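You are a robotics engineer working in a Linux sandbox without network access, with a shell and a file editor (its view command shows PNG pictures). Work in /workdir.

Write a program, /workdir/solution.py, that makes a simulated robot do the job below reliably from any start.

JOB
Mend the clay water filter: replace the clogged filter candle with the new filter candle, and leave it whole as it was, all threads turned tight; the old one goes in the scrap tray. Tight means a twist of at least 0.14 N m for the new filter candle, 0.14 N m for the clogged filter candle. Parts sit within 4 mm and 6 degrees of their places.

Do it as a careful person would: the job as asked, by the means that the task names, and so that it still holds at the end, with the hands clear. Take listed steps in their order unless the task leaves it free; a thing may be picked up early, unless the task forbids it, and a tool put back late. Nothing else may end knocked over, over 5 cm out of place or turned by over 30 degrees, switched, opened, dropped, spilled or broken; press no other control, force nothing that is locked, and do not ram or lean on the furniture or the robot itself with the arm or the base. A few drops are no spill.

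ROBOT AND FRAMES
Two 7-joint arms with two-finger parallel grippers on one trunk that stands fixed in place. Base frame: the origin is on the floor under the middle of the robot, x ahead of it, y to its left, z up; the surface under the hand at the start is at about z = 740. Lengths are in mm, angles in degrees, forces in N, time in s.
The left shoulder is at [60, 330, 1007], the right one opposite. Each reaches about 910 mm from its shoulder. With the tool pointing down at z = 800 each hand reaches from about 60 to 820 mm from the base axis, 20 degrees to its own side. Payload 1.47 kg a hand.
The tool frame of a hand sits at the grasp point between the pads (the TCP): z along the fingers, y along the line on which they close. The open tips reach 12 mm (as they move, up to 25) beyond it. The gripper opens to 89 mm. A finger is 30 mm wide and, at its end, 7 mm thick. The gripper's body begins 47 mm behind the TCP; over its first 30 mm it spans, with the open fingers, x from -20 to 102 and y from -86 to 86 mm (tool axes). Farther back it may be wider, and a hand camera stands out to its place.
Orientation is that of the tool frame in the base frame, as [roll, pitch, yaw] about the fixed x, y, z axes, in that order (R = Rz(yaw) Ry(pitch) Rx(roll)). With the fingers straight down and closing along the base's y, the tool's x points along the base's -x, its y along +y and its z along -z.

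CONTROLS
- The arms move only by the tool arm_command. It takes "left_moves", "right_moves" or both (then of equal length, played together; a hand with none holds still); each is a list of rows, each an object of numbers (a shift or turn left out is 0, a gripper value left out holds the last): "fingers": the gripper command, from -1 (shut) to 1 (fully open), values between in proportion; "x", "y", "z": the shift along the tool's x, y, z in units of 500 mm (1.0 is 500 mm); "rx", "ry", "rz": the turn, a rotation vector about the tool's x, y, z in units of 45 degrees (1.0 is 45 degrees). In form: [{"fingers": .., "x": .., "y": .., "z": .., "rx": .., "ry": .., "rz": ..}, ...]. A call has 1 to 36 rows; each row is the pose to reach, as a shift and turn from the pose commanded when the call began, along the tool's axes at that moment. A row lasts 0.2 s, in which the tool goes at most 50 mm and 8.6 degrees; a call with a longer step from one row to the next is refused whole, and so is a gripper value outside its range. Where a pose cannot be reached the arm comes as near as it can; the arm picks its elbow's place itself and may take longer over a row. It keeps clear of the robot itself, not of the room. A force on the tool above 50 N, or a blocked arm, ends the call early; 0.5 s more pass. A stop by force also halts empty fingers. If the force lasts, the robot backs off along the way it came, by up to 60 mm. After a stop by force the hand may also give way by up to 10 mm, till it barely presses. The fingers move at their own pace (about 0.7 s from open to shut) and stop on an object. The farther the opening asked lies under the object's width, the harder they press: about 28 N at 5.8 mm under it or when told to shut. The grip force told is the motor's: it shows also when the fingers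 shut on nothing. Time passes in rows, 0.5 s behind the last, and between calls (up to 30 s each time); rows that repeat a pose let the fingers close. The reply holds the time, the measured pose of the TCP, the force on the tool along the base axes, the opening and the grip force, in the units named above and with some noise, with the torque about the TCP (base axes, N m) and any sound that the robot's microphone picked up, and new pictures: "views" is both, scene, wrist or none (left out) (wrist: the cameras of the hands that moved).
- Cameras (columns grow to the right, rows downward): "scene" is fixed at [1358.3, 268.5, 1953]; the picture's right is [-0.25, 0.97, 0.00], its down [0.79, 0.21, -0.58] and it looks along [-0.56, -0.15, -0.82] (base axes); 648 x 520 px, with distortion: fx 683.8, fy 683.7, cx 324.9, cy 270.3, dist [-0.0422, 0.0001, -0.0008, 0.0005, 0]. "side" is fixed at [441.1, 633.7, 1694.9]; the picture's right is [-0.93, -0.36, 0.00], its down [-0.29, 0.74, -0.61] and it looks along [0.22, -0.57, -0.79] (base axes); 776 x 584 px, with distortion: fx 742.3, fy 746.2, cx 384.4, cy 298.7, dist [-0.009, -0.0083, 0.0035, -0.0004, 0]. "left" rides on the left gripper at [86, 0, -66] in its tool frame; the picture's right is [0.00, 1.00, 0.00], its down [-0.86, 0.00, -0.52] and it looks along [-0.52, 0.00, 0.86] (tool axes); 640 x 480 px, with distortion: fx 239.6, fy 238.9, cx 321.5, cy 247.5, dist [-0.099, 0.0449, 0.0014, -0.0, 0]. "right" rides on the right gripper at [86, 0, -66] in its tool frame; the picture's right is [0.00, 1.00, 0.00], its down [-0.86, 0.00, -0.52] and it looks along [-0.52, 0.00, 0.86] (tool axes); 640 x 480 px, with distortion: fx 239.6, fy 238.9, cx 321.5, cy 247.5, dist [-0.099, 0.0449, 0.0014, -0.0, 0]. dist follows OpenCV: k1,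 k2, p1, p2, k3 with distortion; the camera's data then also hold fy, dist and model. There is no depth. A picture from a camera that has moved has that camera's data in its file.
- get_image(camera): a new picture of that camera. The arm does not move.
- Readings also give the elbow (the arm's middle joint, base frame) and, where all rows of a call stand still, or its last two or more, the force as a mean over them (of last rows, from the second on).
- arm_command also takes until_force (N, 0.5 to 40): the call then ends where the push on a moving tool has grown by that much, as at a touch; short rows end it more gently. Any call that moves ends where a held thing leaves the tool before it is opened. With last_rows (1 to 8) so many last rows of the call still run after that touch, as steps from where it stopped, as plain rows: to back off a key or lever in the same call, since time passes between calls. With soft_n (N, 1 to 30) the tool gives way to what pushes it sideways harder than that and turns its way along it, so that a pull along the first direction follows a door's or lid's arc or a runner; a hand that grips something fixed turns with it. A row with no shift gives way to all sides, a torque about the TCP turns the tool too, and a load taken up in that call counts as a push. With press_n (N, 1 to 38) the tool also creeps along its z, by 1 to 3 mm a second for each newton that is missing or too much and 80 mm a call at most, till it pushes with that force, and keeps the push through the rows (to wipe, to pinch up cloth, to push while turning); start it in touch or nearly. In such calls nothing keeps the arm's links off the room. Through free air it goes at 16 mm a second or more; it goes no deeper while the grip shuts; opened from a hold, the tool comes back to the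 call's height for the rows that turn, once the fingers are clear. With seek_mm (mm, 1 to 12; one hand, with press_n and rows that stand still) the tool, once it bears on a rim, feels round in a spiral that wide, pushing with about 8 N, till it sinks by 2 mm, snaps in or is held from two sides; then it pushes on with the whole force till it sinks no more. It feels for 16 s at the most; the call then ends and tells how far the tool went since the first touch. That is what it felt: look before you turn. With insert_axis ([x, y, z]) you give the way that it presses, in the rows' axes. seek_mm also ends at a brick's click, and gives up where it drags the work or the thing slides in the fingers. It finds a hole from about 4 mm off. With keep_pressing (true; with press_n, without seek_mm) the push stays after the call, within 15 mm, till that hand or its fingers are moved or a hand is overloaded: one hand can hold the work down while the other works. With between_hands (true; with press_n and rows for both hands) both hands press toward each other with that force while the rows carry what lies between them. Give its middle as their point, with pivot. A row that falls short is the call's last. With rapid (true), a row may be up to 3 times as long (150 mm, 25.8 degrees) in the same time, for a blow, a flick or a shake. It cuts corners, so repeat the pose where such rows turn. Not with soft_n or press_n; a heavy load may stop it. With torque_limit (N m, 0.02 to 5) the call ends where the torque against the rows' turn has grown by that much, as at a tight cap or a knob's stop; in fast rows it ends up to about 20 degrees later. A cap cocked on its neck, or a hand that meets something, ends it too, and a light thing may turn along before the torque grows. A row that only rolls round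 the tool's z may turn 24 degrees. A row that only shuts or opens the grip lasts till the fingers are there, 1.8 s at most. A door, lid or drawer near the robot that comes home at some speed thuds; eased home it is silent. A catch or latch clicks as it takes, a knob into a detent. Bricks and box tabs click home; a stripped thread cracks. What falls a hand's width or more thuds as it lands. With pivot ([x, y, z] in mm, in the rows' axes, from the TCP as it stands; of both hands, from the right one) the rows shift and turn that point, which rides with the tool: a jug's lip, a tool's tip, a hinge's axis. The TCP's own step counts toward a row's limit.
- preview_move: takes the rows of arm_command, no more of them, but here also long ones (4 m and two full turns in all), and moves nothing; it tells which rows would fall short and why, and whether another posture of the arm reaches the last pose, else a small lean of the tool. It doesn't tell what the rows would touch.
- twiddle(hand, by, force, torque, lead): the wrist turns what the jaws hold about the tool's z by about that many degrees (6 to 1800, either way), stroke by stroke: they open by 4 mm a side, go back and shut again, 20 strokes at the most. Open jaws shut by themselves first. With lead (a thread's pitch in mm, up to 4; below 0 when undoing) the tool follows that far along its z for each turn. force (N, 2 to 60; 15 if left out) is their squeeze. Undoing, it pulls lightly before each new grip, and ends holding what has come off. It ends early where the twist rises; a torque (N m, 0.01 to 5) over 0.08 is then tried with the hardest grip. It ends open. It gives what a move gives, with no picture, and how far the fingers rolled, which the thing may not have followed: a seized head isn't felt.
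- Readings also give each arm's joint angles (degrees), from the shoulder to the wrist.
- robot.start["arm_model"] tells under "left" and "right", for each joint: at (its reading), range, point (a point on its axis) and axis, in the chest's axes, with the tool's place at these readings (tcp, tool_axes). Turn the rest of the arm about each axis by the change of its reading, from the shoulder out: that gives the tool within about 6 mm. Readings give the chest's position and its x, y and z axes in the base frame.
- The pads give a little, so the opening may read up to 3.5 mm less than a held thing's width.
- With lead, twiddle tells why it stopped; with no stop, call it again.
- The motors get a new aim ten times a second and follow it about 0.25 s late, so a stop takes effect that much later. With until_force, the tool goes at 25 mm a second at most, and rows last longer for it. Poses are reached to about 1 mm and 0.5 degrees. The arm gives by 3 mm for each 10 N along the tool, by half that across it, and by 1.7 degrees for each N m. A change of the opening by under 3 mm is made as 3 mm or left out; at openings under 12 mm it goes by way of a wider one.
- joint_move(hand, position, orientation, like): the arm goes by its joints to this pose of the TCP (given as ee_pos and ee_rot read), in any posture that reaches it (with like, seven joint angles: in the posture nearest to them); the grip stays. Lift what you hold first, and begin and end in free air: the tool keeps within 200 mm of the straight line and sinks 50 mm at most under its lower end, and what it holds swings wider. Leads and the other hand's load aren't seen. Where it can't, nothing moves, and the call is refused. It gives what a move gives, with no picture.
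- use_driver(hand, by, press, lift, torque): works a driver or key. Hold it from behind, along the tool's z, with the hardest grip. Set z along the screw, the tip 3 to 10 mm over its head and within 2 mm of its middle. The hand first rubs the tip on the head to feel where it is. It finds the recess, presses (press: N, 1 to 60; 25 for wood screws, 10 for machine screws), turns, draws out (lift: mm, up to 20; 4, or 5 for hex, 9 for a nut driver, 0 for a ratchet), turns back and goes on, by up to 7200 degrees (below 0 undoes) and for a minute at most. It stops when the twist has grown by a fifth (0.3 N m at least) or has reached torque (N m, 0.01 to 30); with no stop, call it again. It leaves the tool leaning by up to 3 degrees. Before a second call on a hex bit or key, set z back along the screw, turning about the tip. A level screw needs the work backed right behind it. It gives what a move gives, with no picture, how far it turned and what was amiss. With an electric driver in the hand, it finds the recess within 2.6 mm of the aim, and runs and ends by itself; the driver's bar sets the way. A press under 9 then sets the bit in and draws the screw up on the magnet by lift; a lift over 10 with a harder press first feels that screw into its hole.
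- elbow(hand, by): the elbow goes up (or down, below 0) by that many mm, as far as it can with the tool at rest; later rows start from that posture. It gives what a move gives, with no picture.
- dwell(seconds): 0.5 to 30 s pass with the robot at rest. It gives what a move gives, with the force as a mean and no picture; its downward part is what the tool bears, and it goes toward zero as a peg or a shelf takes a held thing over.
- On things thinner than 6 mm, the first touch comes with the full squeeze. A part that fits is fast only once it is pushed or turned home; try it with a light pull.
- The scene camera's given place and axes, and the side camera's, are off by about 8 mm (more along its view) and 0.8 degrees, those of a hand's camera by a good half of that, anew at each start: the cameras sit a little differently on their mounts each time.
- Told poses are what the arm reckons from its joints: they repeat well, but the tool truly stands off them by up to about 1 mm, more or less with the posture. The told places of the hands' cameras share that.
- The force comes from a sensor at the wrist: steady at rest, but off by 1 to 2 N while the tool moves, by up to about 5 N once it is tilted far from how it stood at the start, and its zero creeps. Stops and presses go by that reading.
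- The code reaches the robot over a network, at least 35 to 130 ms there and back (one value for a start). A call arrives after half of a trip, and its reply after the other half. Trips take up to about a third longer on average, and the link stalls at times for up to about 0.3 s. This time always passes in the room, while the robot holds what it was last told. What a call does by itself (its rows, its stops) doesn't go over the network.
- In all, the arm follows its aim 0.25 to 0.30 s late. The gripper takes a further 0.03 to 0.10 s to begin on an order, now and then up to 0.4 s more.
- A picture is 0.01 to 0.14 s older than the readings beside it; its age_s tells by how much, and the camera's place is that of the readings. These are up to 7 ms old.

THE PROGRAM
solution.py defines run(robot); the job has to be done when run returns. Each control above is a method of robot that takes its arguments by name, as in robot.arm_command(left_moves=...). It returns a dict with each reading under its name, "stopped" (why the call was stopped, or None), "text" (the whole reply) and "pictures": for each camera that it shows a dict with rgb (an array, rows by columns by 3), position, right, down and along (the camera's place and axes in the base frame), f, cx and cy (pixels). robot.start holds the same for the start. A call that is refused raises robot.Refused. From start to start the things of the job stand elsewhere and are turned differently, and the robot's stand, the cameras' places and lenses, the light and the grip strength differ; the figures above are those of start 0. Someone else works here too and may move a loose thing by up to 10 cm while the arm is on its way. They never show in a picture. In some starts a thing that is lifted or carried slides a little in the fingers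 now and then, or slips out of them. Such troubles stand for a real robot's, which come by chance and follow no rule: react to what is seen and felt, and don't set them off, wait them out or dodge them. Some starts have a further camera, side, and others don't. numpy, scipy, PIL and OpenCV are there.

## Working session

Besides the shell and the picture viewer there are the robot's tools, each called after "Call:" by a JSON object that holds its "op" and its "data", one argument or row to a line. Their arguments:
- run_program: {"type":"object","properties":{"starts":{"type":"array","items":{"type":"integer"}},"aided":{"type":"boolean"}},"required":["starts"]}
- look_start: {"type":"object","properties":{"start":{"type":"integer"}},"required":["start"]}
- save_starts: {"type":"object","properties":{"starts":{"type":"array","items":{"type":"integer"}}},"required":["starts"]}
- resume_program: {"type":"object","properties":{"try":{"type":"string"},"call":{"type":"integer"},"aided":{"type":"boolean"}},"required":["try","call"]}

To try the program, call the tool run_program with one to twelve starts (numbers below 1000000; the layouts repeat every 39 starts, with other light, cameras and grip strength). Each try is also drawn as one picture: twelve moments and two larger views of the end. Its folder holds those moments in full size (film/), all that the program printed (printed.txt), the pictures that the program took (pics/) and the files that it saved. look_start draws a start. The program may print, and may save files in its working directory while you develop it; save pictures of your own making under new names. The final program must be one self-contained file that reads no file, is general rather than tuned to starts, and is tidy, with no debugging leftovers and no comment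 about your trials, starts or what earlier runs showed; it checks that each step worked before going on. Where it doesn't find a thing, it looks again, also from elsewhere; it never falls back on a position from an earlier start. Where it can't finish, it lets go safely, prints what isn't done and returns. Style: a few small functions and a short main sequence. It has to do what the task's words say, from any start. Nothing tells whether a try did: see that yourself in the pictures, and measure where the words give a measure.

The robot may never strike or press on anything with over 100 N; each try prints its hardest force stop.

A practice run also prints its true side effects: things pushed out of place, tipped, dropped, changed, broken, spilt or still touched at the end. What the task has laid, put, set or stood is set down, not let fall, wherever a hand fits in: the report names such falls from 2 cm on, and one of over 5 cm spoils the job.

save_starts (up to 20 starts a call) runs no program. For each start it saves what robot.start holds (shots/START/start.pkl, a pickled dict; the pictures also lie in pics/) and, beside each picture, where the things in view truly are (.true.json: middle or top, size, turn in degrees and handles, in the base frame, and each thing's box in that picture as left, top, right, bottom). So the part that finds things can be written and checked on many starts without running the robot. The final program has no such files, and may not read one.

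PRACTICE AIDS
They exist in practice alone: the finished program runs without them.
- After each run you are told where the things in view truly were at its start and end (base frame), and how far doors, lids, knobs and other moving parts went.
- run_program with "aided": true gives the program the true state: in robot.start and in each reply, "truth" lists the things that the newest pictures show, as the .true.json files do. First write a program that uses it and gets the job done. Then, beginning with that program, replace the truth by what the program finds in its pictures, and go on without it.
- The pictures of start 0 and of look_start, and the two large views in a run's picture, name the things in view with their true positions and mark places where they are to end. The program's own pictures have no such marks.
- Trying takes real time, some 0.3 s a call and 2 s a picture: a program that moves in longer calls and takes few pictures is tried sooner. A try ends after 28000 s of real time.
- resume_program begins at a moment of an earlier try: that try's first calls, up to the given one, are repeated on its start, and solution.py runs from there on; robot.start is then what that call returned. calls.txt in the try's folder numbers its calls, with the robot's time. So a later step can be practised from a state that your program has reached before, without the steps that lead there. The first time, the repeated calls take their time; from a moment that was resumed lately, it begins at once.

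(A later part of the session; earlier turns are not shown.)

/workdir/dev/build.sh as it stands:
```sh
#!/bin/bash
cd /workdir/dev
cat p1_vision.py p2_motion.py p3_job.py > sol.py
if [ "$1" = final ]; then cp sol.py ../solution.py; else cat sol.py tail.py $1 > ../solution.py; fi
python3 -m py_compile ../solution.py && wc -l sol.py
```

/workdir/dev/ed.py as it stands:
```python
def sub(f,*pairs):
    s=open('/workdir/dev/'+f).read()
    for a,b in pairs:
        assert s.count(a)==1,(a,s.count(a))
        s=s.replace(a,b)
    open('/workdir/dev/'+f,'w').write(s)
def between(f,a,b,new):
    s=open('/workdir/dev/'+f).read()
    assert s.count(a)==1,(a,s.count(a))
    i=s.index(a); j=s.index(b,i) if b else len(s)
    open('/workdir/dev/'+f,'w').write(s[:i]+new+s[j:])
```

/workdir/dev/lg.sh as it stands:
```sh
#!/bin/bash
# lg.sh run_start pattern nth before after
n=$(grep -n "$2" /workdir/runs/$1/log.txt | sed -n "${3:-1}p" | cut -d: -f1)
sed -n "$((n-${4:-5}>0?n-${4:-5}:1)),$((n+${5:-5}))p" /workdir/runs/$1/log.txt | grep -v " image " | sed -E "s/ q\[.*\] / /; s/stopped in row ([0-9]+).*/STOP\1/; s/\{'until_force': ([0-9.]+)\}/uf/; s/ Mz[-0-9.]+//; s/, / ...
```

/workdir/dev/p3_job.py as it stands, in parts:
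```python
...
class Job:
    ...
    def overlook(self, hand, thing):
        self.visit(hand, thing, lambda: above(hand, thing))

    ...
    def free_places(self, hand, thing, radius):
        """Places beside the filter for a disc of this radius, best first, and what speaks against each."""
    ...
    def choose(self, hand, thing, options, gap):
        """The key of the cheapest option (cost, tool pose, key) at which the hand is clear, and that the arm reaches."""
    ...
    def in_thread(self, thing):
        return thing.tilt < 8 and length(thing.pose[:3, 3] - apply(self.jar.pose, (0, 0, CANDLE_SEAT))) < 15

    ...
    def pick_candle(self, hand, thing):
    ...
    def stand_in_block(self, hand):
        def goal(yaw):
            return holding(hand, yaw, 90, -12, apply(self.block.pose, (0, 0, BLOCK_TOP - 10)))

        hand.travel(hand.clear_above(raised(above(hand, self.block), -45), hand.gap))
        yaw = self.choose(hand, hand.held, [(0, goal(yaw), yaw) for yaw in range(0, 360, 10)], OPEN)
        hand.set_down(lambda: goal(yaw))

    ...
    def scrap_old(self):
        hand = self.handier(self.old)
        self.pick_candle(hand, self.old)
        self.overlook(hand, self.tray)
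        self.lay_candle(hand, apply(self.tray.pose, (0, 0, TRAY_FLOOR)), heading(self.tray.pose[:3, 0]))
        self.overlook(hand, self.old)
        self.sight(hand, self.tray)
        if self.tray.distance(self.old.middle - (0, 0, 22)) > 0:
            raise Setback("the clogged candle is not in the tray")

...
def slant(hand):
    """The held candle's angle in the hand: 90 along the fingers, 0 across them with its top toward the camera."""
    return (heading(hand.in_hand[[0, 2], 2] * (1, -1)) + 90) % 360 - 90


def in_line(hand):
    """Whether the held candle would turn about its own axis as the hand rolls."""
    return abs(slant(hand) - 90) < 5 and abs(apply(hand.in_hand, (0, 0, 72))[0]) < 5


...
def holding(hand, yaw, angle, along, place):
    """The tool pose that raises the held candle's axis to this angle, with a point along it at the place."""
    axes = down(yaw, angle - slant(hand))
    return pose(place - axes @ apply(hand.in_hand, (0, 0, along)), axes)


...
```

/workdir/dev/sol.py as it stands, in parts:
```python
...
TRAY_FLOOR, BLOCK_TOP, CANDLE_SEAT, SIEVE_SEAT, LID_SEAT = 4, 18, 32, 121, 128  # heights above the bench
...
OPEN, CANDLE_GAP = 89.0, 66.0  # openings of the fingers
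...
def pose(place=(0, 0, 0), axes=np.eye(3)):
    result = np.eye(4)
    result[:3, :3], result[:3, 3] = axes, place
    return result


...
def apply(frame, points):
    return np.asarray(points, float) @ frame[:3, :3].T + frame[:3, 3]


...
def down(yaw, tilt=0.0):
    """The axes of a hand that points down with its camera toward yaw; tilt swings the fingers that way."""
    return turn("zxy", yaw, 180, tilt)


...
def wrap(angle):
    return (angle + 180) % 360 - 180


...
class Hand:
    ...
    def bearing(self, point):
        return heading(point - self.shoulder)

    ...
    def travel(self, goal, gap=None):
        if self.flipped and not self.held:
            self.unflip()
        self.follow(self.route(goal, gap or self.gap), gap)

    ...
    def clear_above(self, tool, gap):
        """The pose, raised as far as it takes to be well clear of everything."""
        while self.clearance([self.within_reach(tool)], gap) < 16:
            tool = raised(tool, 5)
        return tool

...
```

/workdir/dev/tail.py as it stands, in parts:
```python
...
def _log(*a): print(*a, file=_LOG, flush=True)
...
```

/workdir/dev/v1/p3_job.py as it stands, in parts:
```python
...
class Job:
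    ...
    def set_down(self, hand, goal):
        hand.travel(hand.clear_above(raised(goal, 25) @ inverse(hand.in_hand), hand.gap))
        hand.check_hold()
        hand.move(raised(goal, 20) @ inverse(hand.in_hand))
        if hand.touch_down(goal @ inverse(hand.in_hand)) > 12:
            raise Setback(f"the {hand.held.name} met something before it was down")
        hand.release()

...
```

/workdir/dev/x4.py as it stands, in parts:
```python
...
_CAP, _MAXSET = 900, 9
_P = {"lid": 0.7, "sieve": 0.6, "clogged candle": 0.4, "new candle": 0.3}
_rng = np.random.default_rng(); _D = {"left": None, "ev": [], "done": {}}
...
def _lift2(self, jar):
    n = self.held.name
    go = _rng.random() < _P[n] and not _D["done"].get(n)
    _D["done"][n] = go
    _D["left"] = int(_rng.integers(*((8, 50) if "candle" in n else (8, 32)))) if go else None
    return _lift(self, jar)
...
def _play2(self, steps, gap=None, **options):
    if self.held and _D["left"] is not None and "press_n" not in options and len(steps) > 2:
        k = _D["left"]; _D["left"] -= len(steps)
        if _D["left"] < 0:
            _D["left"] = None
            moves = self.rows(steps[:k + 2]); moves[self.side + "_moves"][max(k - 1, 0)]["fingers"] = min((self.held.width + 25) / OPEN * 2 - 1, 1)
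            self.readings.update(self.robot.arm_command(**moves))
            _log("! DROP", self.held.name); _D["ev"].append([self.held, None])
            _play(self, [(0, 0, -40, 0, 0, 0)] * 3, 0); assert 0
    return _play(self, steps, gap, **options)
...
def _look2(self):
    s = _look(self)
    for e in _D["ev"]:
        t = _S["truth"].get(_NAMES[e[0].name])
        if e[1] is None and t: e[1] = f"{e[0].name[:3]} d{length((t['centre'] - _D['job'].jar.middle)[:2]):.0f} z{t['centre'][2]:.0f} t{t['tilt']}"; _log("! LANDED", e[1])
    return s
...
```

```bash
cd /workdir/dev; python3 - <<'E'
from ed import *
between('p3_job.py','    def stand_in_block(self, hand):','    def carry_inland','''    def stand_in_block(self, hand):
        """Turn the held candle upright low over a free place, where it could not roll off, and stand it in the block."""
        def upright(place):
            easy = hand.bearing(place) - 60 * hand.sign
            yaw = self.choose(hand, hand.held, [(abs(wrap(yaw - easy)) / 10, holding(hand, yaw, 90, -12, place), yaw)
                                                for yaw in range(0, 360, 10)], OPEN)
            return lambda: holding(hand, yaw, 90, -12, place)

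        free = self.free_places(hand, hand.held, 60)[0][0] + (0, 0, 26)
        hand.travel(hand.clear_above(pose(free, down(hand.bearing(free))), hand.gap))
        hand.travel(hand.clear_above(upright(free)(), hand.gap))
        hand.set_down(upright(apply(self.block.pose, (0, 0, BLOCK_TOP - 10))))

''')
E
./build.sh; python3 mock2.py; for n in 0 1 3 7; do python3 mock.py $n | sed -n '/new candle/p' | head -7; echo; done;  W=190 ./lg.sh 024_start2 "SETBACK.*tray" 1 14 1
```

```text
1117 sol.py
[] time 334.5921437074774
nl rows 78.0 maxh [71.1 74.6 96.3] minedge [ 48.5  97.8 109.8] risk 8.4
nu rows 33.0 maxh [187. 187. 187.] minedge [ 94.6  99.8 153.7] risk 5.4
cu rows 56.0 maxh [188. 188. 188.] minedge [83.6 96.4 98.1] risk 16.8
159 r 7 [ 660.9 -228.7  795.4] yaw 226 tilt 21 q7 143 49.5 new candle 467
164 r 22 [ 680. -350.  881.] yaw -2 tilt 0 q7 0 49.5 new candle 558
165 r 3 [ 680. -350.  821.] yaw -2 tilt 0 q7 0 49.5 new candle 548
169 r 16 [ 677.7 -354.1  837.8] yaw 60 tilt 70 q7 -62 49.5 new candle 481
172 r 17 [ 520.8 -245.3  859.9] yaw 100 tilt 70 q7 -90 49.5 new candle 455
177 r 18 [ 520.8 -245.3  819.9] yaw 100 tilt 70 q7 -90 49.5 new candle 461
193 r 7 [ 520.  -240.7  857.1] yaw 11 tilt 0 q7 0 49.5 new candle 404

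157 r 7 [ 532.5 -256.2  804.5] yaw 27 tilt 23 q7 -18 49.5 new candle 510
160 r 11 [ 630. -240.  831.] yaw 9 tilt 0 q7 0 49.5 new candle 506
163 r 17 [ 627.6 -253.9  841.3] yaw 80 tilt 70 q7 -72 49.5 new candle 479
167 r 15 [ 472.8 -205.3  863.3] yaw 110 tilt 70 q7 -93 49.5 new candle 437
171 r 18 [ 472.8 -205.3  823.3] yaw 110 tilt 70 q7 -93 49.5 new candle 442
188 r 7 [ 468.  -192.   857.1] yaw 19 tilt 0 q7 0 49.5 new candle 368
191 r 13 [ 610.  -192.   872.1] yaw 19 tilt 0 q7 -5 49.5 new candle 504

162 r 7 [ 461.2 -106.5  795.7] yaw 219 tilt 1 q7 170 49.5 new candle 391
167 r 22 [ 639.2 -280.7  922. ] yaw -14 tilt 0 q7 19 49.5 new candle 530
169 r 7 [ 659. -300.  802.] yaw 0 tilt 0 q7 3 49.5 new candle 525
172 r 13 [ 659. -300.  772.] yaw 0 tilt 0 q7 3 49.5 new candle 524
193 r 7 [ 657.2 -300.   796.7] yaw 180 tilt 20 q7 -177 49.5 new candle 442
198 r 22 [ 677.1 -300.   821. ] yaw 25 tilt 3 q7 -22 49.5 new candle 556
200 r 5 [ 680. -300.  821.] yaw 3 tilt 0 q7 0 49.5 new candle 548

157 r 7 [ 466.6 -235.9  795.3] yaw 77 tilt 21 q7 -64 49.5 new candle 391
161 r 15 [ 630. -200.  821.] yaw 13 tilt 0 q7 0 49.5 new candle 512
164 r 16 [ 629.2 -204.6  842.8] yaw 80 tilt 70 q7 -68 49.5 new candle 469
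168 r 16 [ 472.2 -143.6  859.9] yaw 120 tilt 70 q7 -96 49.5 new candle 465
172 r 18 [ 472.2 -143.6  819.9] yaw 120 tilt 70 q7 -96 49.5 new candle 470
195 l 7 [ 469.9 -139.6  857.1] yaw -49 tilt 0 q7 0 49.5 new candle 556
197 l 7 [ 535.  -139.6  872.1] yaw -49 tilt 0 q7 -4 49.5 new candle 602

#147 [304] l n11  p[562.4 195.6 1046.7] r[179.8 -24.9 -14.8] F[-0.2 -0.9 -1.5] g51.9 q7 5  
   spot tray False [0.15,0.2,0.2,0.29] [515.7 173.8 754.0] ax[0.0,0.0,1.0] yaw 89.9 T[514.0,171.0,754.0] y-90.0 t0
#149 [309] l n22  p[613.7 481.2 1047.4] r[-179.9 -25.0 14.7] F[-0.4 -1.2 -1.6] g51.9 q7 -1  
#150 [311] l n6  p[623.9 534.6 1046.8] r[180.0 -25.2 19.6] F[0.0 -1.2 -1.6] g51.9 q7 -5  
   spot tray False [0.22,0.17,0.1,0.17] [515.7 173.8 754.0] ax[0.0,0.0,1.0] yaw 89.9 
#152 [316] l n22  p[629.5 247.3 1048.1] r[179.9 -24.7 -6.8] F[0.0 -0.9 -1.6] g51.9 q7 2  
#153 [321] l n20  p[631.1 0.4 1047.3] r[179.8 -25.5 -29.7] F[-0.1 -0.9 -1.7] g51.9 q7 -5  
   spot tray False [0.28,0.23,0.49,0.18] [515.7 173.8 754.0] ax[0.0,0.0,1.0] yaw 89.9 T[514.0,171.0,754.0] y-90.0 t0
#155 [326] l n23  p[357.5 33.5 1047.2] r[-179.7 -24.6 -45.3] F[-0.2 -0.9 -1.6] g51.9 q7 5  
   spot tray True [0.67,0.46,0.42,0.39] [515.8 173.9 754.0] ax[-0.0,0.0,1.0] yaw 90.1 T[514.0,171.0,754.0] y-90.0 t0
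! SETBACK scrap_old the tray does not stay in sight
> let_go
```

```bash
cd /workdir/dev; grep -n "def stand_in_block" -A 14 p3_job.py; W=170 ./lg.sh 024_start2 "LANDED clo" 1 0 30 | grep -v "^#.* n[0-9] " | cut -c1-170
```

```text
297:    def stand_in_block(self, hand):
298-        """Turn the held candle upright low over a free place, where it could not roll off, and stand it in the block."""
299-        def upright(place):
300-            easy = hand.bearing(place) - 60 * hand.sign
301-            yaw = self.choose(hand, hand.held, [(abs(wrap(yaw - easy)) / 10, holding(hand, yaw, 90, -12, place), yaw)
302-                                                for yaw in range(0, 360, 10)], OPEN)
303-            return lambda: holding(hand, yaw, 90, -12, place)
304-
305-        free = self.free_places(hand, hand.held, 60)[0][0] + (0, 0, 26)
306-        hand.travel(hand.clear_above(pose(free, down(hand.bearing(free))), hand.gap))
307-        hand.travel(hand.clear_above(upright(free)(), hand.gap))
308-        hand.set_down(upright(apply(self.block.pose, (0, 0, BLOCK_TOP - 10))))
309-
310-    def carry_inland(self, hand):
311-        """Carry the load low along the jar, so that it is not raised close to the bench's edge."""
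! LANDED clo d463 z766 t91
   spot clogged candle False [0.02,0.31,0.24,0.26,0.41,0.1,0.02,0.16,0.26,0.26,0.13,0.34,0.22] [555.6 95.2 993.5] ax[-0.006,-0.009,1.0] yaw 34.2 T[529.0,402.0,766.0] y36.
> look_around clogged candle
   spot clogged candle False [0.21,0.2,0.26,0.19,0.1,0.21,0.21,0.31,0.4,0.18,0.25,0.47] [555.6 95.2 993.5] ax[-0.006,-0.009,1.0] yaw 34.2 T[529.0,402.0,766.0] y36.0 t91
#99 [186] l n12  p[623.9 534.6 1047.8] r[-179.8 -25.2 20.0] F[0.0 -0.8 0.2] g88.8 q7 -4  
   spot clogged candle True [0.87,0.69,0.23,0.2] [526.0 402.7 766.3] ax[0.551,-0.834,-0.024] yaw 123.5 T[529.0,402.0,766.0] y36.0 t91
#101 [192] l n20  p[522.2 397.1 840.4] r[-159.9 11.0 -53.2] F[-0.1 -1.0 0.2] g88.8 q7 -30  
   spot clogged candle True [0.9,0.92] [528.7 402.1 766.5] ax[0.542,-0.84,-0.023] yaw 122.8 T[529.0,402.0,766.0] y36.0 t91
> take clogged candle
   hold clogged candle [0.89] change [1.0 -0.1 -0.5 -0.0 0.4 -0.0] [529.6 400.9 791.7] tilt 90.8 T[529.0,402.0,791.0] y36.0 t91
#109 [206] l n23  p[519.5 168.4 883.6] r[-179.8 0.0 -19.7] F[-0.3 -0.7 -1.5] g51.9 q7 -3  
   spot tray False [0.23,0.27,0.17,0.1,0.23] [519.9 168.3 754.0] ax[0.001,-0.0,1.0] yaw 89.6 T[514.0,171.0,754.0] y-90.0 t0
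> look_around tray
#111 [209] l n11  p[561.0 195.2 1046.6] r[-180.0 -25.1 -14.7] F[0.0 -0.9 -1.4] g51.9 q7 6  
   spot tray False [0.25,0.24,0.21,0.2] [519.9 168.3 754.0] ax[0.001,-0.0,1.0] yaw 89.6 T[514.0,171.0,754.0] y-90.0 t0
#113 [214] l n22  p[614.3 481.1 1047.1] r[-179.8 -25.2 14.3] F[0.1 -0.8 -1.2] g51.9 q7 -2  
   spot tray False [0.23,0.2,0.13,0.19] [519.9 168.3 754.0] ax[0.001,-0.0,1.0] yaw 89.6 
```

```bash
cd /workdir/dev; python3 - <<'E'
from ed import *
sub('p3_job.py',('''        self.pick_candle(hand, self.old)
        self.overlook(hand, self.tray)
''','''        if not self.in_thread(self.old):
            self.overlook(hand, self.tray)
        self.pick_candle(hand, self.old)
        if in_line(hand):  # held any other way, the candle hides the tray
            self.overlook(hand, self.tray)
'''),
('low over a free place, where it could not roll off, and stand it in the block.','low over a free place, far from the bench\'s edge, and stand it in the block.'))
sub('x4.py',('_P = {"lid": 0.7, "sieve": 0.6, "clogged candle": 0.4, "new candle": 0.3}','_P = {"lid": 0.0, "sieve": 0.0, "clogged candle": 0.8, "new candle": 0.6}'),
('((8, 50) if "candle" in n else (8, 32))','((8, 85) if n == "new candle" and slant(self) < 60 else (8, 55) if "candle" in n else (8, 32))'),
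('''_log("! DROP", self.held.name);''','''_log("! DROP", self.held.name); _D["from"] = "".join(f"{v:.0f}," for v in apply(self.tool @ self.in_hand, (0, 0, 37)) - _D["job"].jar.middle * (1, 1, 0) - (0, 0, 766));'''),
('''e[1] = f"{e[0].name[:3]} d''','''e[1] = f"{e[0].name[:3]} {_D['from']} d'''))
E
./build.sh x4.py
```

```text
1120 sol.py
```

Call:
{"op": "run_program", "data": {
  "starts": [12,13,14,15,16,17,18,19,20,21,22,38],
  "aided": true
}}

```text
start 12: the program ran to its end; ended at 380 s after 198 calls; force stops 4, the hardest at 50 N; side effects: none; picture: runs/025_start12/film.png
truly, at the start (base frame, mm): clay lid middle [580.0, 0.0, 903.0], turned -90.0 degrees; new filter candle middle [553.0, -271.0, 766.0], turned 6.0 degrees; scrap top [465.0, 220.0, 744.0], turned -90.0 degrees; candle block middle [470.0, -190.0, 749.0], turned -90.0 degrees; scrap tray middle [465.0, 220.0, 754.0], turned -90.0 degrees; upper filter jar middle [580.0, 0.0, 808.0], turned -90.0 degrees
truly, at the end (base frame, mm): filter sieve middle [625.0, 162.0, 757.0], turned -90.0 degrees; clay lid middle [620.0, 430.0, 775.0], turned -90.0 degrees; new filter candle middle [580.0, -1.0, 809.0], turned 113.0 degrees; clogged filter candle middle [460.0, 210.0, 770.0], turned 1.0 degrees; scrap top [461.0, 209.0, 744.0], turned -90.0 degrees; scrap tray middle [461.0, 209.0, 754.0], turned -90.0 degrees; candle block middle [470.0, -190.0, 749.0], turned -90.0 degrees
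Setback: the clogged candle slipped out of the fingers.
Setback: the left hand could not get where it should.
Setback: the left hand could not get where it should.
Setback: the left hand could not get where it should.
Setback: the left hand could not get where it should.
Not done: put back the sieve, put back the lid.
['clo -116,220,71, d247 z770 t91']

start 13: the program ran to its end; ended at 385 s after 210 calls; force stops 0; side effects: none; picture: runs/025_start13/film.png
truly, at the start (base frame, mm): clay lid middle [580.0, 0.0, 903.0], turned -90.0 degrees; new filter candle middle [511.0, -282.0, 766.0], turned -86.0 degrees; scrap top [465.0, 220.0, 744.0], turned -90.0 degrees; scrap tray middle [465.0, 220.0, 754.0], turned -90.0 degrees; candle block middle [548.0, -212.0, 749.0], turned -88.0 degrees; upper filter jar middle [580.0, 0.0, 808.0], turned -90.0 degrees
truly, at the end (base frame, mm): filter sieve middle [664.0, 159.0, 757.0], turned -94.0 degrees; clay lid middle [601.0, 440.0, 775.0], turned -90.0 degrees; new filter candle middle [577.0, -3.0, 809.0], turned 76.0 degrees; clogged filter candle middle [464.0, 215.0, 770.0], turned 159.0 degrees; scrap top [464.0, 216.0, 744.0], turned -90.0 degrees; scrap tray middle [464.0, 216.0, 754.0], turned -90.0 degrees; candle block middle [548.0, -213.0, 749.0], turned -88.0 degrees
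Setback: the clogged candle slipped out of the fingers.
Setback: the fingers met something on their way to the sieve.
Setback: the fingers met something on their way to the sieve.
Setback: the fingers met something on their way to the sieve.
Setback: the fingers met something on their way to the sieve.
Not done: put back the sieve, put back the lid.
['clo -115,219,48, d227 z770 t91']

start 14: the program ran to its end; ended at 404 s after 215 calls; force stops 0; side effects: none; picture: runs/025_start14/film.png
truly, at the start (base frame, mm): clay lid middle [630.0, 50.0, 903.0], turned -90.0 degrees; new filter candle middle [507.0, -239.0, 766.0], turned 176.0 degrees; scrap top [515.0, 270.0, 744.0], turned -90.0 degrees; candle block middle [520.0, -140.0, 749.0], turned -90.0 degrees; upper filter jar middle [630.0, 50.0, 808.0], turned -90.0 degrees
truly, at the end (base frame, mm): clay lid middle [631.0, 50.0, 903.0], turned -90.0 degrees; new filter candle middle [630.0, 50.0, 809.0], turned 111.0 degrees; clogged filter candle middle [509.0, 273.0, 770.0], turned 180.0 degrees; scrap top [514.0, 271.0, 744.0], turned -90.0 degrees; scrap tray middle [514.0, 271.0, 754.0], turned -90.0 degrees; candle block middle [520.0, -140.0, 749.0], turned -90.0 degrees
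Setback: the clogged candle slipped out of the fingers.
The filter is mended.
['clo -102,221,102, d311 z782 t69']

start 15: the program ran to its end; ended at 616 s after 336 calls; force stops 0; side effects: none; picture: runs/025_start15/film.png
truly, at the start (base frame, mm): clay lid middle [580.0, 0.0, 903.0], turned -90.0 degrees; new filter candle middle [397.0, -129.0, 766.0], turned 45.0 degrees; scrap top [465.0, 220.0, 744.0], turned -90.0 degrees; scrap tray middle [465.0, 220.0, 754.0], turned -90.0 degrees; candle block middle [470.0, -190.0, 749.0], turned -90.0 degrees; upper filter jar middle [580.0, 0.0, 808.0], turned -90.0 degrees
truly, at the end (base frame, mm): clay lid middle [581.0, 0.0, 903.0], turned -90.0 degrees; new filter candle middle [580.0, 0.0, 809.0], turned 63.0 degrees; clogged filter candle middle [468.0, 224.0, 770.0], turned -1.0 degrees; scrap top [462.0, 222.0, 744.0], turned -90.0 degrees; scrap tray middle [462.0, 222.0, 754.0], turned -90.0 degrees; candle block middle [470.0, -190.0, 749.0], turned -90.0 degrees
Setback: the clogged candle slipped out of the fingers.
Setback: the new candle slipped out of the fingers.
Setback: the new candle slipped out of the fingers.
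Setback: the new candle slipped out of the fingers.
The filter is mended.
['clo -118,219,123, d270 z770 t91', 'new 50,-250,54, d201 z766 t91', 'new -25,-191,70, d193 z766 t91', 'new -0,-0,187, d1 z818 t0']

start 16: the program ran to its end; ended at 403 s after 211 calls; force stops 0; side effects: none; picture: runs/025_start16/film.png
truly, at the start (base frame, mm): clay lid middle [580.0, 0.0, 903.0], turned -90.0 degrees; new filter candle middle [554.0, -247.0, 766.0], turned 17.0 degrees; scrap top [465.0, 220.0, 744.0], turned -90.0 degrees; scrap tray middle [465.0, 220.0, 754.0], turned -90.0 degrees; candle block middle [470.0, -190.0, 749.0], turned -90.0 degrees
truly, at the end (base frame, mm): clay lid middle [580.0, 0.0, 903.0], turned -90.0 degrees; new filter candle middle [580.0, 0.0, 809.0], turned 115.0 degrees; clogged filter candle middle [460.0, 212.0, 770.0], turned 0.0 degrees; scrap top [460.0, 212.0, 744.0], turned -92.0 degrees; scrap tray middle [460.0, 212.0, 754.0], turned -92.0 degrees; candle block middle [470.0, -191.0, 749.0], turned -90.0 degrees
Setback: the clogged candle slipped out of the fingers.
Setback: the new candle slipped out of the fingers.
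The filter is mended.
['clo -116,220,48, d243 z770 t91', 'new -111,-192,70, d221 z795 t0']

start 17: the program ran to its end; ended at 589 s after 332 calls; force stops 0; side effects: fl candle worn was dropped, not set down; picture: runs/025_start17/film.png
truly, at the start (base frame, mm): clay lid middle [580.0, 0.0, 903.0], turned -90.0 degrees; new filter candle middle [522.0, -291.0, 766.0], turned -158.0 degrees; scrap top [465.0, 220.0, 744.0], turned -90.0 degrees; scrap tray middle [465.0, 220.0, 754.0], turned -90.0 degrees; candle block middle [470.0, -190.0, 749.0], turned -90.0 degrees; upper filter jar middle [580.0, 0.0, 808.0], turned -90.0 degrees
truly, at the end (base frame, mm): clay lid middle [581.0, 0.0, 903.0], turned -91.0 degrees; new filter candle middle [580.0, 0.0, 809.0], turned 45.0 degrees; clogged filter candle middle [461.0, 230.0, 770.0], turned -31.0 degrees; scrap top [465.0, 220.0, 744.0], turned -90.0 degrees; scrap tray middle [465.0, 220.0, 754.0], turned -90.0 degrees; candle block middle [470.0, -190.0, 749.0], turned -90.0 degrees
Setback: the clogged candle slipped out of the fingers.
Setback: the new candle slipped out of the fingers.
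Setback: the new candle slipped out of the fingers.
Setback: the new candle slipped out of the fingers.
The filter is mended.
['clo -114,218,82, d247 z793 t0', 'new -10,-189,70, d184 z766 t91', 'new 6,-40,189, d20 z798 t91', 'new 1,1,189, d0 z818 t0']

start 18: the program ran to its end; ended at 390 s after 215 calls; force stops 0; side effects: none; picture: runs/025_start18/film.png
truly, at the start (base frame, mm): clay lid middle [580.0, -100.0, 903.0], turned -90.0 degrees; new filter candle middle [587.0, -319.0, 766.0], turned 91.0 degrees; scrap top [465.0, 120.0, 744.0], turned -90.0 degrees; scrap tray middle [465.0, 120.0, 754.0], turned -90.0 degrees; upper filter jar middle [580.0, -100.0, 808.0], turned -90.0 degrees; candle block middle [470.0, -290.0, 749.0], turned -90.0 degrees
truly, at the end (base frame, mm): clay lid middle [581.0, -100.0, 903.0], turned -85.0 degrees; new filter candle middle [580.0, -100.0, 809.0], turned -23.0 degrees; clogged filter candle middle [475.0, 124.0, 770.0], turned -27.0 degrees; scrap top [465.0, 120.0, 744.0], turned -90.0 degrees; candle block middle [470.0, -290.0, 749.0], turned -90.0 degrees; scrap tray middle [465.0, 120.0, 754.0], turned -90.0 degrees; upper filter jar middle [580.0, -100.0, 808.0], turned -90.0 degrees
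Setback: the new candle slipped out of the fingers.
The filter is mended.
['new 30,-192,149, d192 z789 t0']

start 19: the program ran to its end; ended at 450 s after 240 calls; force stops 0; side effects: none; picture: runs/025_start19/film.png
truly, at the start (base frame, mm): clay lid middle [580.0, 50.0, 903.0], turned -90.0 degrees; new filter candle middle [460.0, -232.0, 766.0], turned -3.0 degrees; scrap top [465.0, 270.0, 744.0], turned -90.0 degrees; scrap tray middle [465.0, 270.0, 754.0], turned -90.0 degrees; upper filter jar middle [580.0, 50.0, 808.0], turned -90.0 degrees; candle block middle [470.0, -139.0, 749.0], turned -91.0 degrees
truly, at the end (base frame, mm): clay lid middle [582.0, 50.0, 903.0], turned -91.0 degrees; new filter candle middle [581.0, 50.0, 809.0], turned 94.0 degrees; clogged filter candle middle [458.0, 261.0, 770.0], turned 180.0 degrees; scrap top [465.0, 270.0, 744.0], turned -90.0 degrees; scrap tray middle [465.0, 270.0, 754.0], turned -90.0 degrees; candle block middle [468.0, -126.0, 749.0], turned -77.0 degrees; upper filter jar middle [581.0, 50.0, 808.0], turned -90.0 degrees
Setback: the new candle slipped out of the fingers.
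Setback: the new candle slipped out of the fingers.
The filter is mended.
['new -49,-270,47, d351 z766 t91', 'new -29,-177,149, d178 z789 t0']

start 20: the program ran to its end; ended at 434 s after 228 calls; force stops 0; side effects: none; picture: runs/025_start20/film.png
truly, at the start (base frame, mm): clay lid middle [680.0, -50.0, 903.0], turned -90.0 degrees; new filter candle middle [678.0, -228.0, 766.0], turned 172.0 degrees; scrap top [565.0, 170.0, 744.0], turned -90.0 degrees; scrap tray middle [565.0, 170.0, 754.0], turned -90.0 degrees; upper filter jar middle [680.0, -50.0, 808.0], turned -90.0 degrees
truly, at the end (base frame, mm): clay lid middle [680.0, -50.0, 903.0], turned -90.0 degrees; new filter candle middle [680.0, -50.0, 809.0], turned 26.0 degrees; clogged filter candle middle [579.0, 170.0, 770.0], turned -23.0 degrees; scrap top [565.0, 170.0, 744.0], turned -90.0 degrees; candle block middle [571.0, -237.0, 749.0], turned -89.0 degrees; scrap tray middle [565.0, 170.0, 754.0], turned -90.0 degrees
Setback: the new candle slipped out of the fingers.
The filter is mended.
['new -109,-190,45, d216 z795 t0']

start 21: the program ran to its end; ended at 476 s after 256 calls; force stops 0; side effects: none; picture: runs/025_start21/film.png
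truly, at the start (base frame, mm): clay lid middle [630.0, -100.0, 903.0], turned -90.0 degrees; new filter candle middle [633.0, -269.0, 766.0], turned 172.0 degrees; scrap top [515.0, 120.0, 744.0], turned -90.0 degrees; candle block middle [520.0, -290.0, 749.0], turned -90.0 degrees; scrap tray middle [515.0, 120.0, 754.0], turned -90.0 degrees; upper filter jar middle [630.0, -100.0, 808.0], turned -90.0 degrees
truly, at the end (base frame, mm): clay lid middle [630.0, -100.0, 903.0], turned -90.0 degrees; new filter candle middle [630.0, -100.0, 809.0], turned 176.0 degrees; clogged filter candle middle [509.0, 120.0, 770.0], turned -175.0 degrees; scrap top [514.0, 119.0, 744.0], turned -90.0 degrees; candle block middle [520.0, -290.0, 749.0], turned -90.0 degrees; scrap tray middle [514.0, 119.0, 754.0], turned -90.0 degrees; upper filter jar middle [630.0, -100.0, 808.0], turned -90.0 degrees
Setback: the clogged candle slipped out of the fingers.
Setback: the new candle slipped out of the fingers.
The filter is mended.
['clo -110,221,108, d224 z783 t68', 'new 32,-281,45, d296 z766 t91']

start 22: the program ran to its end; ended at 342 s after 197 calls; force stops 0; side effects: none; picture: runs/025_start22/film.png
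truly, at the start (base frame, mm): clay lid middle [680.0, -50.0, 903.0], turned -90.0 degrees; new filter candle middle [719.0, -279.0, 766.0], turned -79.0 degrees; scrap top [565.0, 170.0, 744.0], turned -90.0 degrees; candle block middle [602.0, -216.0, 749.0], turned -80.0 degrees; upper filter jar middle [680.0, -50.0, 808.0], turned -90.0 degrees; scrap tray middle [565.0, 170.0, 754.0], turned -90.0 degrees
truly, at the end (base frame, mm): filter sieve middle [560.0, 510.0, 757.0], turned -93.0 degrees; clay lid middle [701.0, 350.0, 775.0], turned -90.0 degrees; new filter candle middle [733.0, -372.0, 766.0], turned 91.0 degrees; clogged filter candle middle [571.0, 174.0, 770.0], turned -28.0 degrees; scrap top [565.0, 170.0, 744.0], turned -90.0 degrees; scrap tray middle [565.0, 170.0, 754.0], turned -90.0 degrees; candle block middle [602.0, -216.0, 749.0], turned -80.0 degrees
Setback: the new candle slipped out of the fingers.
Setback: the new candle slipped out of the fingers.
Setback: the new candle slipped out of the fingers.
Setback: the right hand could not get where it should.
Not done: screw in the new candle, put back the sieve, put back the lid.
['new 43,-367,64, d368 z766 t91', None]

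start 38: the program ran to its end; ended at 200 s after 107 calls; force stops 0; side effects: fl candle worn was dropped, not set down; picture: runs/025_start38/film.png
truly, at the start (base frame, mm): clay lid middle [630.0, 0.0, 903.0], turned -90.0 degrees; new filter candle middle [461.0, -117.0, 766.0], turned 4.0 degrees; scrap top [515.0, 220.0, 744.0], turned -90.0 degrees; candle block middle [520.0, -190.0, 749.0], turned -90.0 degrees; upper filter jar middle [630.0, 0.0, 808.0], turned -90.0 degrees; scrap tray middle [515.0, 220.0, 754.0], turned -90.0 degrees
truly, at the end (base frame, mm): filter sieve middle [701.0, 290.0, 757.0], turned -89.0 degrees; clay lid middle [672.0, 510.0, 775.0], turned -90.0 degrees; new filter candle middle [461.0, -117.0, 766.0], turned 4.0 degrees; clogged filter candle middle [616.0, -27.0, 798.0], turned -12.0 degrees; scrap top [515.0, 220.0, 744.0], turned -90.0 degrees; scrap tray middle [515.0, 220.0, 754.0], turned -90.0 degrees; candle block middle [520.0, -190.0, 749.0], turned -90.0 degrees
Setback: the clogged candle slipped out of the fingers.
Setback: the clogged candle does not stay in sight.
Setback: there is no room to grip the clogged candle.
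Setback: there is no room to grip the clogged candle.
Not done: scrap the clogged candle, screw in the new candle, put back the sieve, put back the lid.
['clo -51,98,188, d32 z798 t91']
```

```bash
cd /workdir/dev; grep -n "spot sieve\|^> \(scrap\|put_back\|fit_new\|take_off\)\|SETBACK" ../runs/025_start12/log.txt | cut -c1-170; W=150 ./lg.sh 025_start12 "SETBACK.*could not" 1 5 0; grep -n "spot sieve\|^> \(scrap\|put_back\|fit_new\|take_off\)" ../runs/025_start13/log.txt | cut -c1-170 | head -12
```

```text
10:> take_off lid
38:> take_off sieve
41:   spot sieve True [0.99] [580.6 -0.9 878.3] ax[-0.003, 0.001, 1.0] yaw 0.0 T[580.0, 0.0, 878.0] y-90.0 t0
61:   spot sieve True [0.93] [650.7 210.0 757.1] ax[-0.003, -0.001, 1.0] yaw -0.0 T[650.0, 211.0, 757.0] y-90.0 t0
62:> scrap_old
128:! SETBACK lay_candle the clogged candle slipped out of the fingers
131:> scrap_old
168:> fit_new
261:> put_back sieve
268:   spot sieve True [0.13, 1.0, 0.3, 0.17, 0.35] [625.9 161.1 756.9] ax[-0.004, 0.0, 1.0] yaw 0.0 T[625.0, 162.0, 757.0] y-90.0 t0
271:   spot sieve True [1.0] [626.0 161.1 757.1] ax[-0.002, -0.001, 1.0] yaw -0.0 T[625.0, 162.0, 757.0] y-90.0 t0
274:! SETBACK take the left hand could not get where it should
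276:> put_back sieve
282:   spot sieve True [1.0] [625.9 160.8 757.2] ax[-0.002, -0.001, 1.0] yaw -0.0 T[625.0, 162.0, 757.0] y-90.0 t0
285:! SETBACK take the left hand could not get where it should
287:> put_back sieve
293:   spot sieve True [1.0] [626.0 161.3 757.2] ax[-0.002, -0.001, 1.0] yaw -0.0 T[625.0, 162.0, 757.0] y-90.0 t0
296:! SETBACK take the left hand could not get where it should
298:> put_back sieve
304:   spot sieve True [1.0] [625.9 161.1 757.1] ax[-0.002, -0.001, 1.0] yaw -0.0 T[625.0, 162.0, 757.0] y-90.0 t0
307:! SETBACK take the left hand could not get where it should
#179 [352] l n6  p[625.9 160.7 900.0] r[-179.7 -0.2 -32.5] F[0.4 0.0 -0.8] g88.9 q7 -22  
   spot sieve True [1.0] [626.0 161.1 757.1] ax[-0.002,-0.001,1.0] yaw -0.0 T[625.0,162.0,757.0] y-90.0 t0
> take sieve
#181 [353] l n6  p[625.9 161.2 836.4] r[180.0 -0.2 -32.6] F[0.2 1.2 -0.3] g88.9 q7 -24 STOP6
! SETBACK take the left hand could not get where it should
10:> take_off lid
39:> take_off sieve
42:   spot sieve True [1.0] [581.3 -0.1 878.4] ax[-0.004, 0.0, 1.0] yaw 0.0 T[580.0, 0.0, 878.0] y-90.0 t0
62:   spot sieve True [0.83] [651.1 219.8 757.3] ax[-0.003, -0.0, 1.0] yaw -0.0 T[650.0, 220.0, 757.0] y-94.0 t0
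63:> scrap_old
138:> scrap_old
177:> fit_new
271:> put_back sieve
278:   spot sieve True [0.09, 0.98, 0.28, 0.17, 0.28] [662.6 168.6 757.2] ax[-0.004, -0.0, 1.0] yaw -0.0 T[662.0, 168.0, 757.0] y-94.0 t0
281:   spot sieve True [0.27, 0.92, 0.28, 0.17, 0.16] [665.4 159.1 757.1] ax[-0.003, -0.001, 1.0] yaw -0.0 T[664.0, 159.0, 757.0] y-94.0 t0
287:> put_back sieve
293:   spot sieve True [0.94] [665.3 159.4 757.2] ax[-0.003, -0.001, 1.0] yaw -0.0 T[664.0, 159.0, 757.0] y-94.0 t0
```

View /workdir/runs/025_start12/film.png

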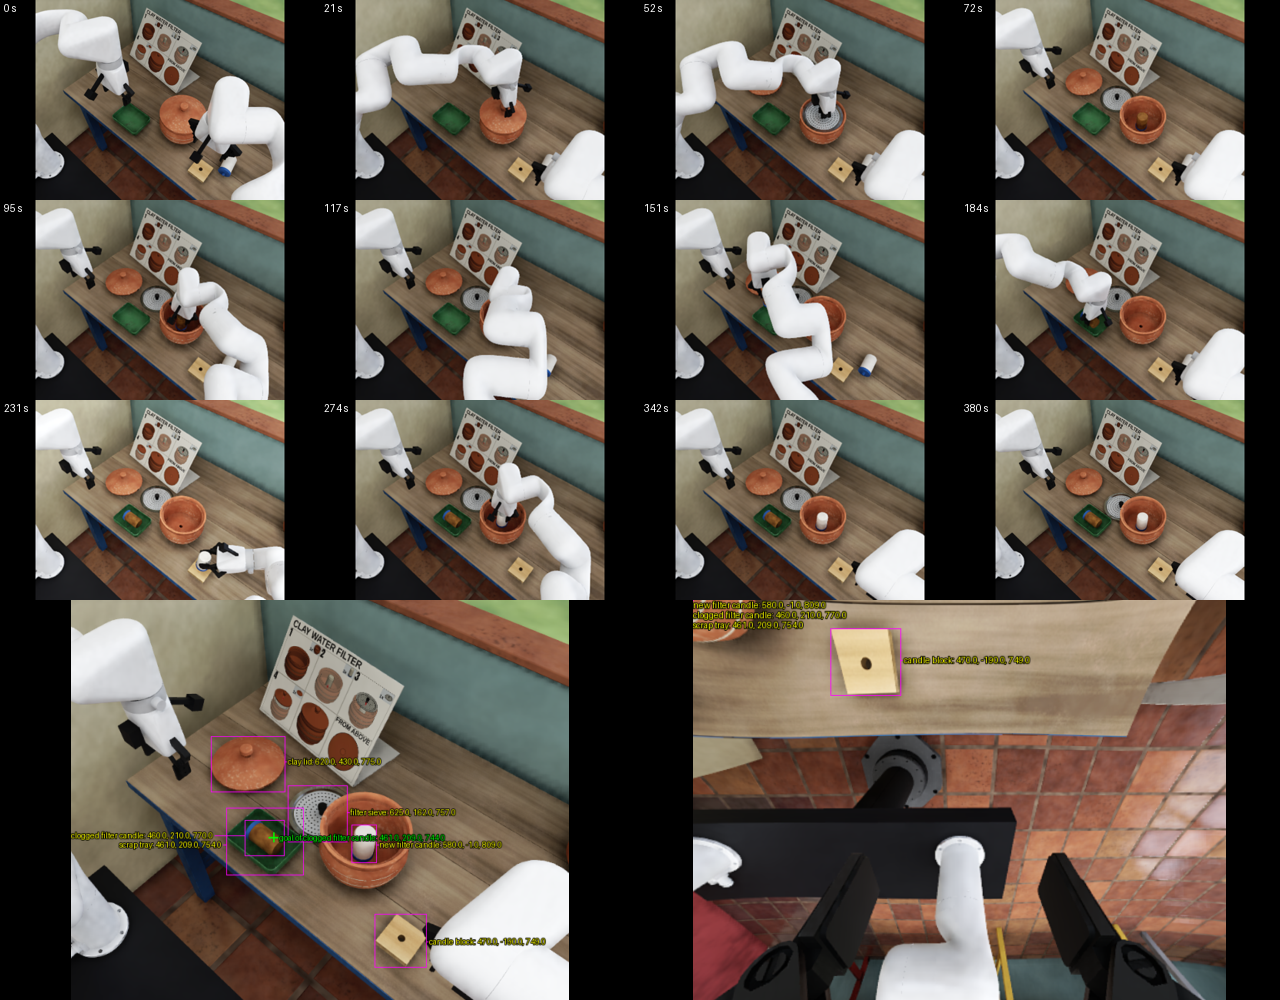

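```bash
cd /workdir/dev; grep -n "SETBACK\|DROP\|LANDED\|^> fit_new" ../runs/025_start22/log.txt | cut -c1-120; n=$(grep -n "SETBACK.*could not" ../runs/025_start22/log.txt | cut -d: -f1); sed -n "$((n-9)),$n p" ../runs/025_start22/log.txt | grep -v image | sed -E "s/ F\[[^]]*\]//; s/ Mz[-0-9.]+//; s/, /,/g" | cut -c1-290;  W=190 ./lg.sh 025_start38 "LANDED" 1 0 30 | grep "spot\|SETB"
```

```text
149:> fit_new
170:! SETBACK stand_in_block the new candle slipped out of the fingers
173:> fit_new
233:! DROP new candle
235:! SETBACK stand_in_block the new candle slipped out of the fingers
238:> fit_new
241:! LANDED new 43,-367,64, d368 z766 t91
298:! DROP new candle
300:! SETBACK touch_down the new candle slipped out of the fingers
303:> fit_new
305:! SETBACK fit_new the right hand could not get where it should
#191 [325] r n2  p[707.7 -410.1 803.1] r[-179.9 0.4 179.8] g49.6 q7 170 q[-3,46,-6,78,5,56]  
#192 [329] r n18  p[707.7 -409.6 761.8] r[-179.9 0.7 -179.9] g74.8 q7 170 q[-3,50,-6,79,6,51]  
! DROP new candle
#193 [331] r n3  p[710.0 -410.1 814.9] r[-179.9 1.5 -179.7] g0.0 q7 170 q[-4,45,-5,78,4,56]  
! SETBACK touch_down the new candle slipped out of the fingers
> let_go
#194 [332] r n1  p[710.2 -410.2 814.9] r[-179.9 1.5 -179.7] g66.0 q7 170 q[-4,44,-5,78,4,56]  
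> fit_new
#195 [337] r n22  p[625.5 -259.7 867.9] r[179.5 0.9 -32.3] g88.8 q7 47 q[-12,27,22,99,-12,57]  
! SETBACK fit_new the right hand could not get where it should
   spot tray True [0.94] [513.7 220.8 753.7] ax[-0.0,-0.0,1.0] yaw 90.3 T[515.0,220.0,754.0] y-90.0 t0
   spot clogged candle True [0.16,0.63,0.32,0.3,0.27,0.16,0.75,0.72,0.28,0.33,0.49,0.46,0.28] [612.8 -33.2 766.2] ax[-0.21,-0.977,-0.024] yaw 77.9 T[616.0,-27.0,798.0] y-12.0 t91
   spot clogged candle True [0.21,0.23,0.57,0.6,0.56,0.38,0.23,0.53,0.46,0.58,0.48,0.44,0.42,0.39] [590.9 -52.5 766.2] ax[0.157,0.987,-0.024] yaw -99.1 T[616.0,-27.0,798.0] y-12.0 t91
   spot clogged candle True [0.59,0.62,0.61,0.59,0.56,0.55,0.62,0.58,0.64,0.8,0.56,0.45,0.4,0.46] [614.6 -26.0 797.8] ax[-0.227,-0.973,-0.029] yaw 76.5 T[616.0,-27.0,798.0] y-12.0 t91
   spot clogged candle True [0.27,0.67,0.61,0.55,0.65,0.54,0.67,0.68,0.51,0.59,0.51,0.48,0.61,0.24] [594.3 -38.3 766.1] ax[0.212,0.977,-0.025] yaw -102.2 T[616.0,-27.0,798.0] y-12.0 t91
! SETBACK pick_candle the clogged candle does not stay in sight
   spot tray True [1.0] [514.3 220.6 754.1] ax[0.001,0.0,1.0] yaw 89.9 T[515.0,220.0,754.0] y-90.0 t0
   spot clogged candle True [0.29,0.34,0.64,0.54,0.52,0.34,0.34,0.67,0.77,0.6,0.4,0.41,0.42,0.53] [595.6 -33.1 766.2] ax[-0.257,-0.966,-0.025] yaw 75.1 T[616.0,-27.0,798.0] y-12.0 t91
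   spot clogged candle True [0.59,0.62,0.59,0.51,0.57,0.35,0.62,0.64,0.71,0.58,0.57,0.37,0.42,0.32] [595.1 -33.0 766.2] ax[-0.257,-0.966,-0.025] yaw 75.1 T[616.0,-27.0,798.0] y-12.0 t91
! SETBACK pick_candle there is no room to grip the clogged candle
```

```bash
cd /workdir/dev; sed -n '158,170p;173,232p' ../runs/025_start22/log.txt | grep -v "image\|spot block" | sed -E "s/ F\[[^]]*\]//; s/ Mz[-0-9.]+//; s/, /,/g; s/ q\[.*\] / /; s/stopped in row ([0-9]+).*/STOP\1/; s/\{'until_force': ([0-9.]+)\}/uf/; s/T\[.*//" | cut -c1-135 | awk '!/ n[1-7] /'
```

```text
   spot new candle True [0.86,0.86] [720.5 -278.3 766.5] ax[0.986,0.168,-0.023] yaw -170.3 
> take new candle
   hold new candle [0.92] change [-0.4 -0.0 -0.9 0.0 -0.8 0.1] [718.4 -278.7 792.9] tilt 92.4 
> stand_in_block
#112 [203] r n13  p[733.1 -410.3 815.7] r[-179.9 -0.5 -6.7] g1.6 q7 3 STOP13
! SETBACK stand_in_block the new candle slipped out of the fingers
> fit_new
#114 [206] r n10  p[602.3 -214.9 879.3] r[179.9 -0.3 11.9] g88.8 q7 5  
#116 [209] r n10  p[732.1 -411.1 941.5] r[-179.9 -0.1 -6.8] g88.8 q7 2  
   spot new candle True [0.98,0.28] [720.1 -404.3 766.4] ax[0.993,-0.117,-0.023] yaw 173.3 
   spot new candle True [0.85,0.95] [720.5 -404.2 766.5] ax[0.993,-0.118,-0.023] yaw 173.2 
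> pick_candle new candle
   spot new candle True [0.84,0.86] [721.0 -404.1 766.6] ax[0.993,-0.119,-0.022] yaw 173.2 
> take new candle
   hold new candle [0.68,0.52,0.34,0.74,0.68,0.2,0.2,0.2,0.44] change [-0.7 0.1 -0.2 -0.0 0.3 0.0] [719.9 -404.3 791.6] tilt 90.8 
> put_aside
> lay_candle
#128 preview every row is in reach
#129 [227] r n22  p[712.6 -409.8 802.5] r[179.8 0.4 -158.5] g49.6 q7 142  
   hold new candle [0.69,0.74,0.71,0.5,0.4,0.46,0.34,0.24,0.23] change [-0.2 -0.0 0.3 0.0 0.3 0.0] [730.1 -410.3 796.4] tilt 89.7 
> touch_down
#133 [233] r n17 uf p[708.4 -409.9 771.6] r[-179.9 0.9 179.9] g49.6 q7 161 STOP15
< touch_down -0.9600268825921603
#136 [241] r n22  p[627.9 -260.3 881.6] r[-179.7 0.3 -32.4] g88.8 q7 39  
#137 [243] r n8  p[603.4 -214.4 878.6] r[179.9 0.1 11.8] g88.3 q7 2  
#139 [246] r n9  p[730.3 -410.6 896.3] r[-180.0 0.3 -6.9] g88.3 q7 -0  
   spot new candle True [0.8,1.0] [730.7 -409.2 766.6] ax[-1.0,0.006,0.01] yaw -169.8 
> pick_candle new candle
#141 [251] r n22  p[711.3 -409.4 896.3] r[179.8 17.3 -158.6] g88.3 q7 132  
   spot new candle True [1.0,1.0] [729.6 -409.4 766.6] ax[-1.0,0.009,-0.024] yaw -0.5 
> take new candle
   hold new candle [0.04,0.17,0.28,0.22,0.15,0.25,0.18,0.34,0.26] change [0.0 0.0 0.0 0.0 0.0 0.0] [730.6 -409.5 793.5] tilt 91.7 
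> stand_in_block
#150 [267] r n22  p[726.8 -409.6 818.6] r[179.9 2.8 -28.4] g47.2 q7 21  
#152 preview every row is in reach
#153 [272] r n9  p[727.4 -413.6 852.9] r[179.7 -46.6 24.5] g74.4 q7 -57  
```

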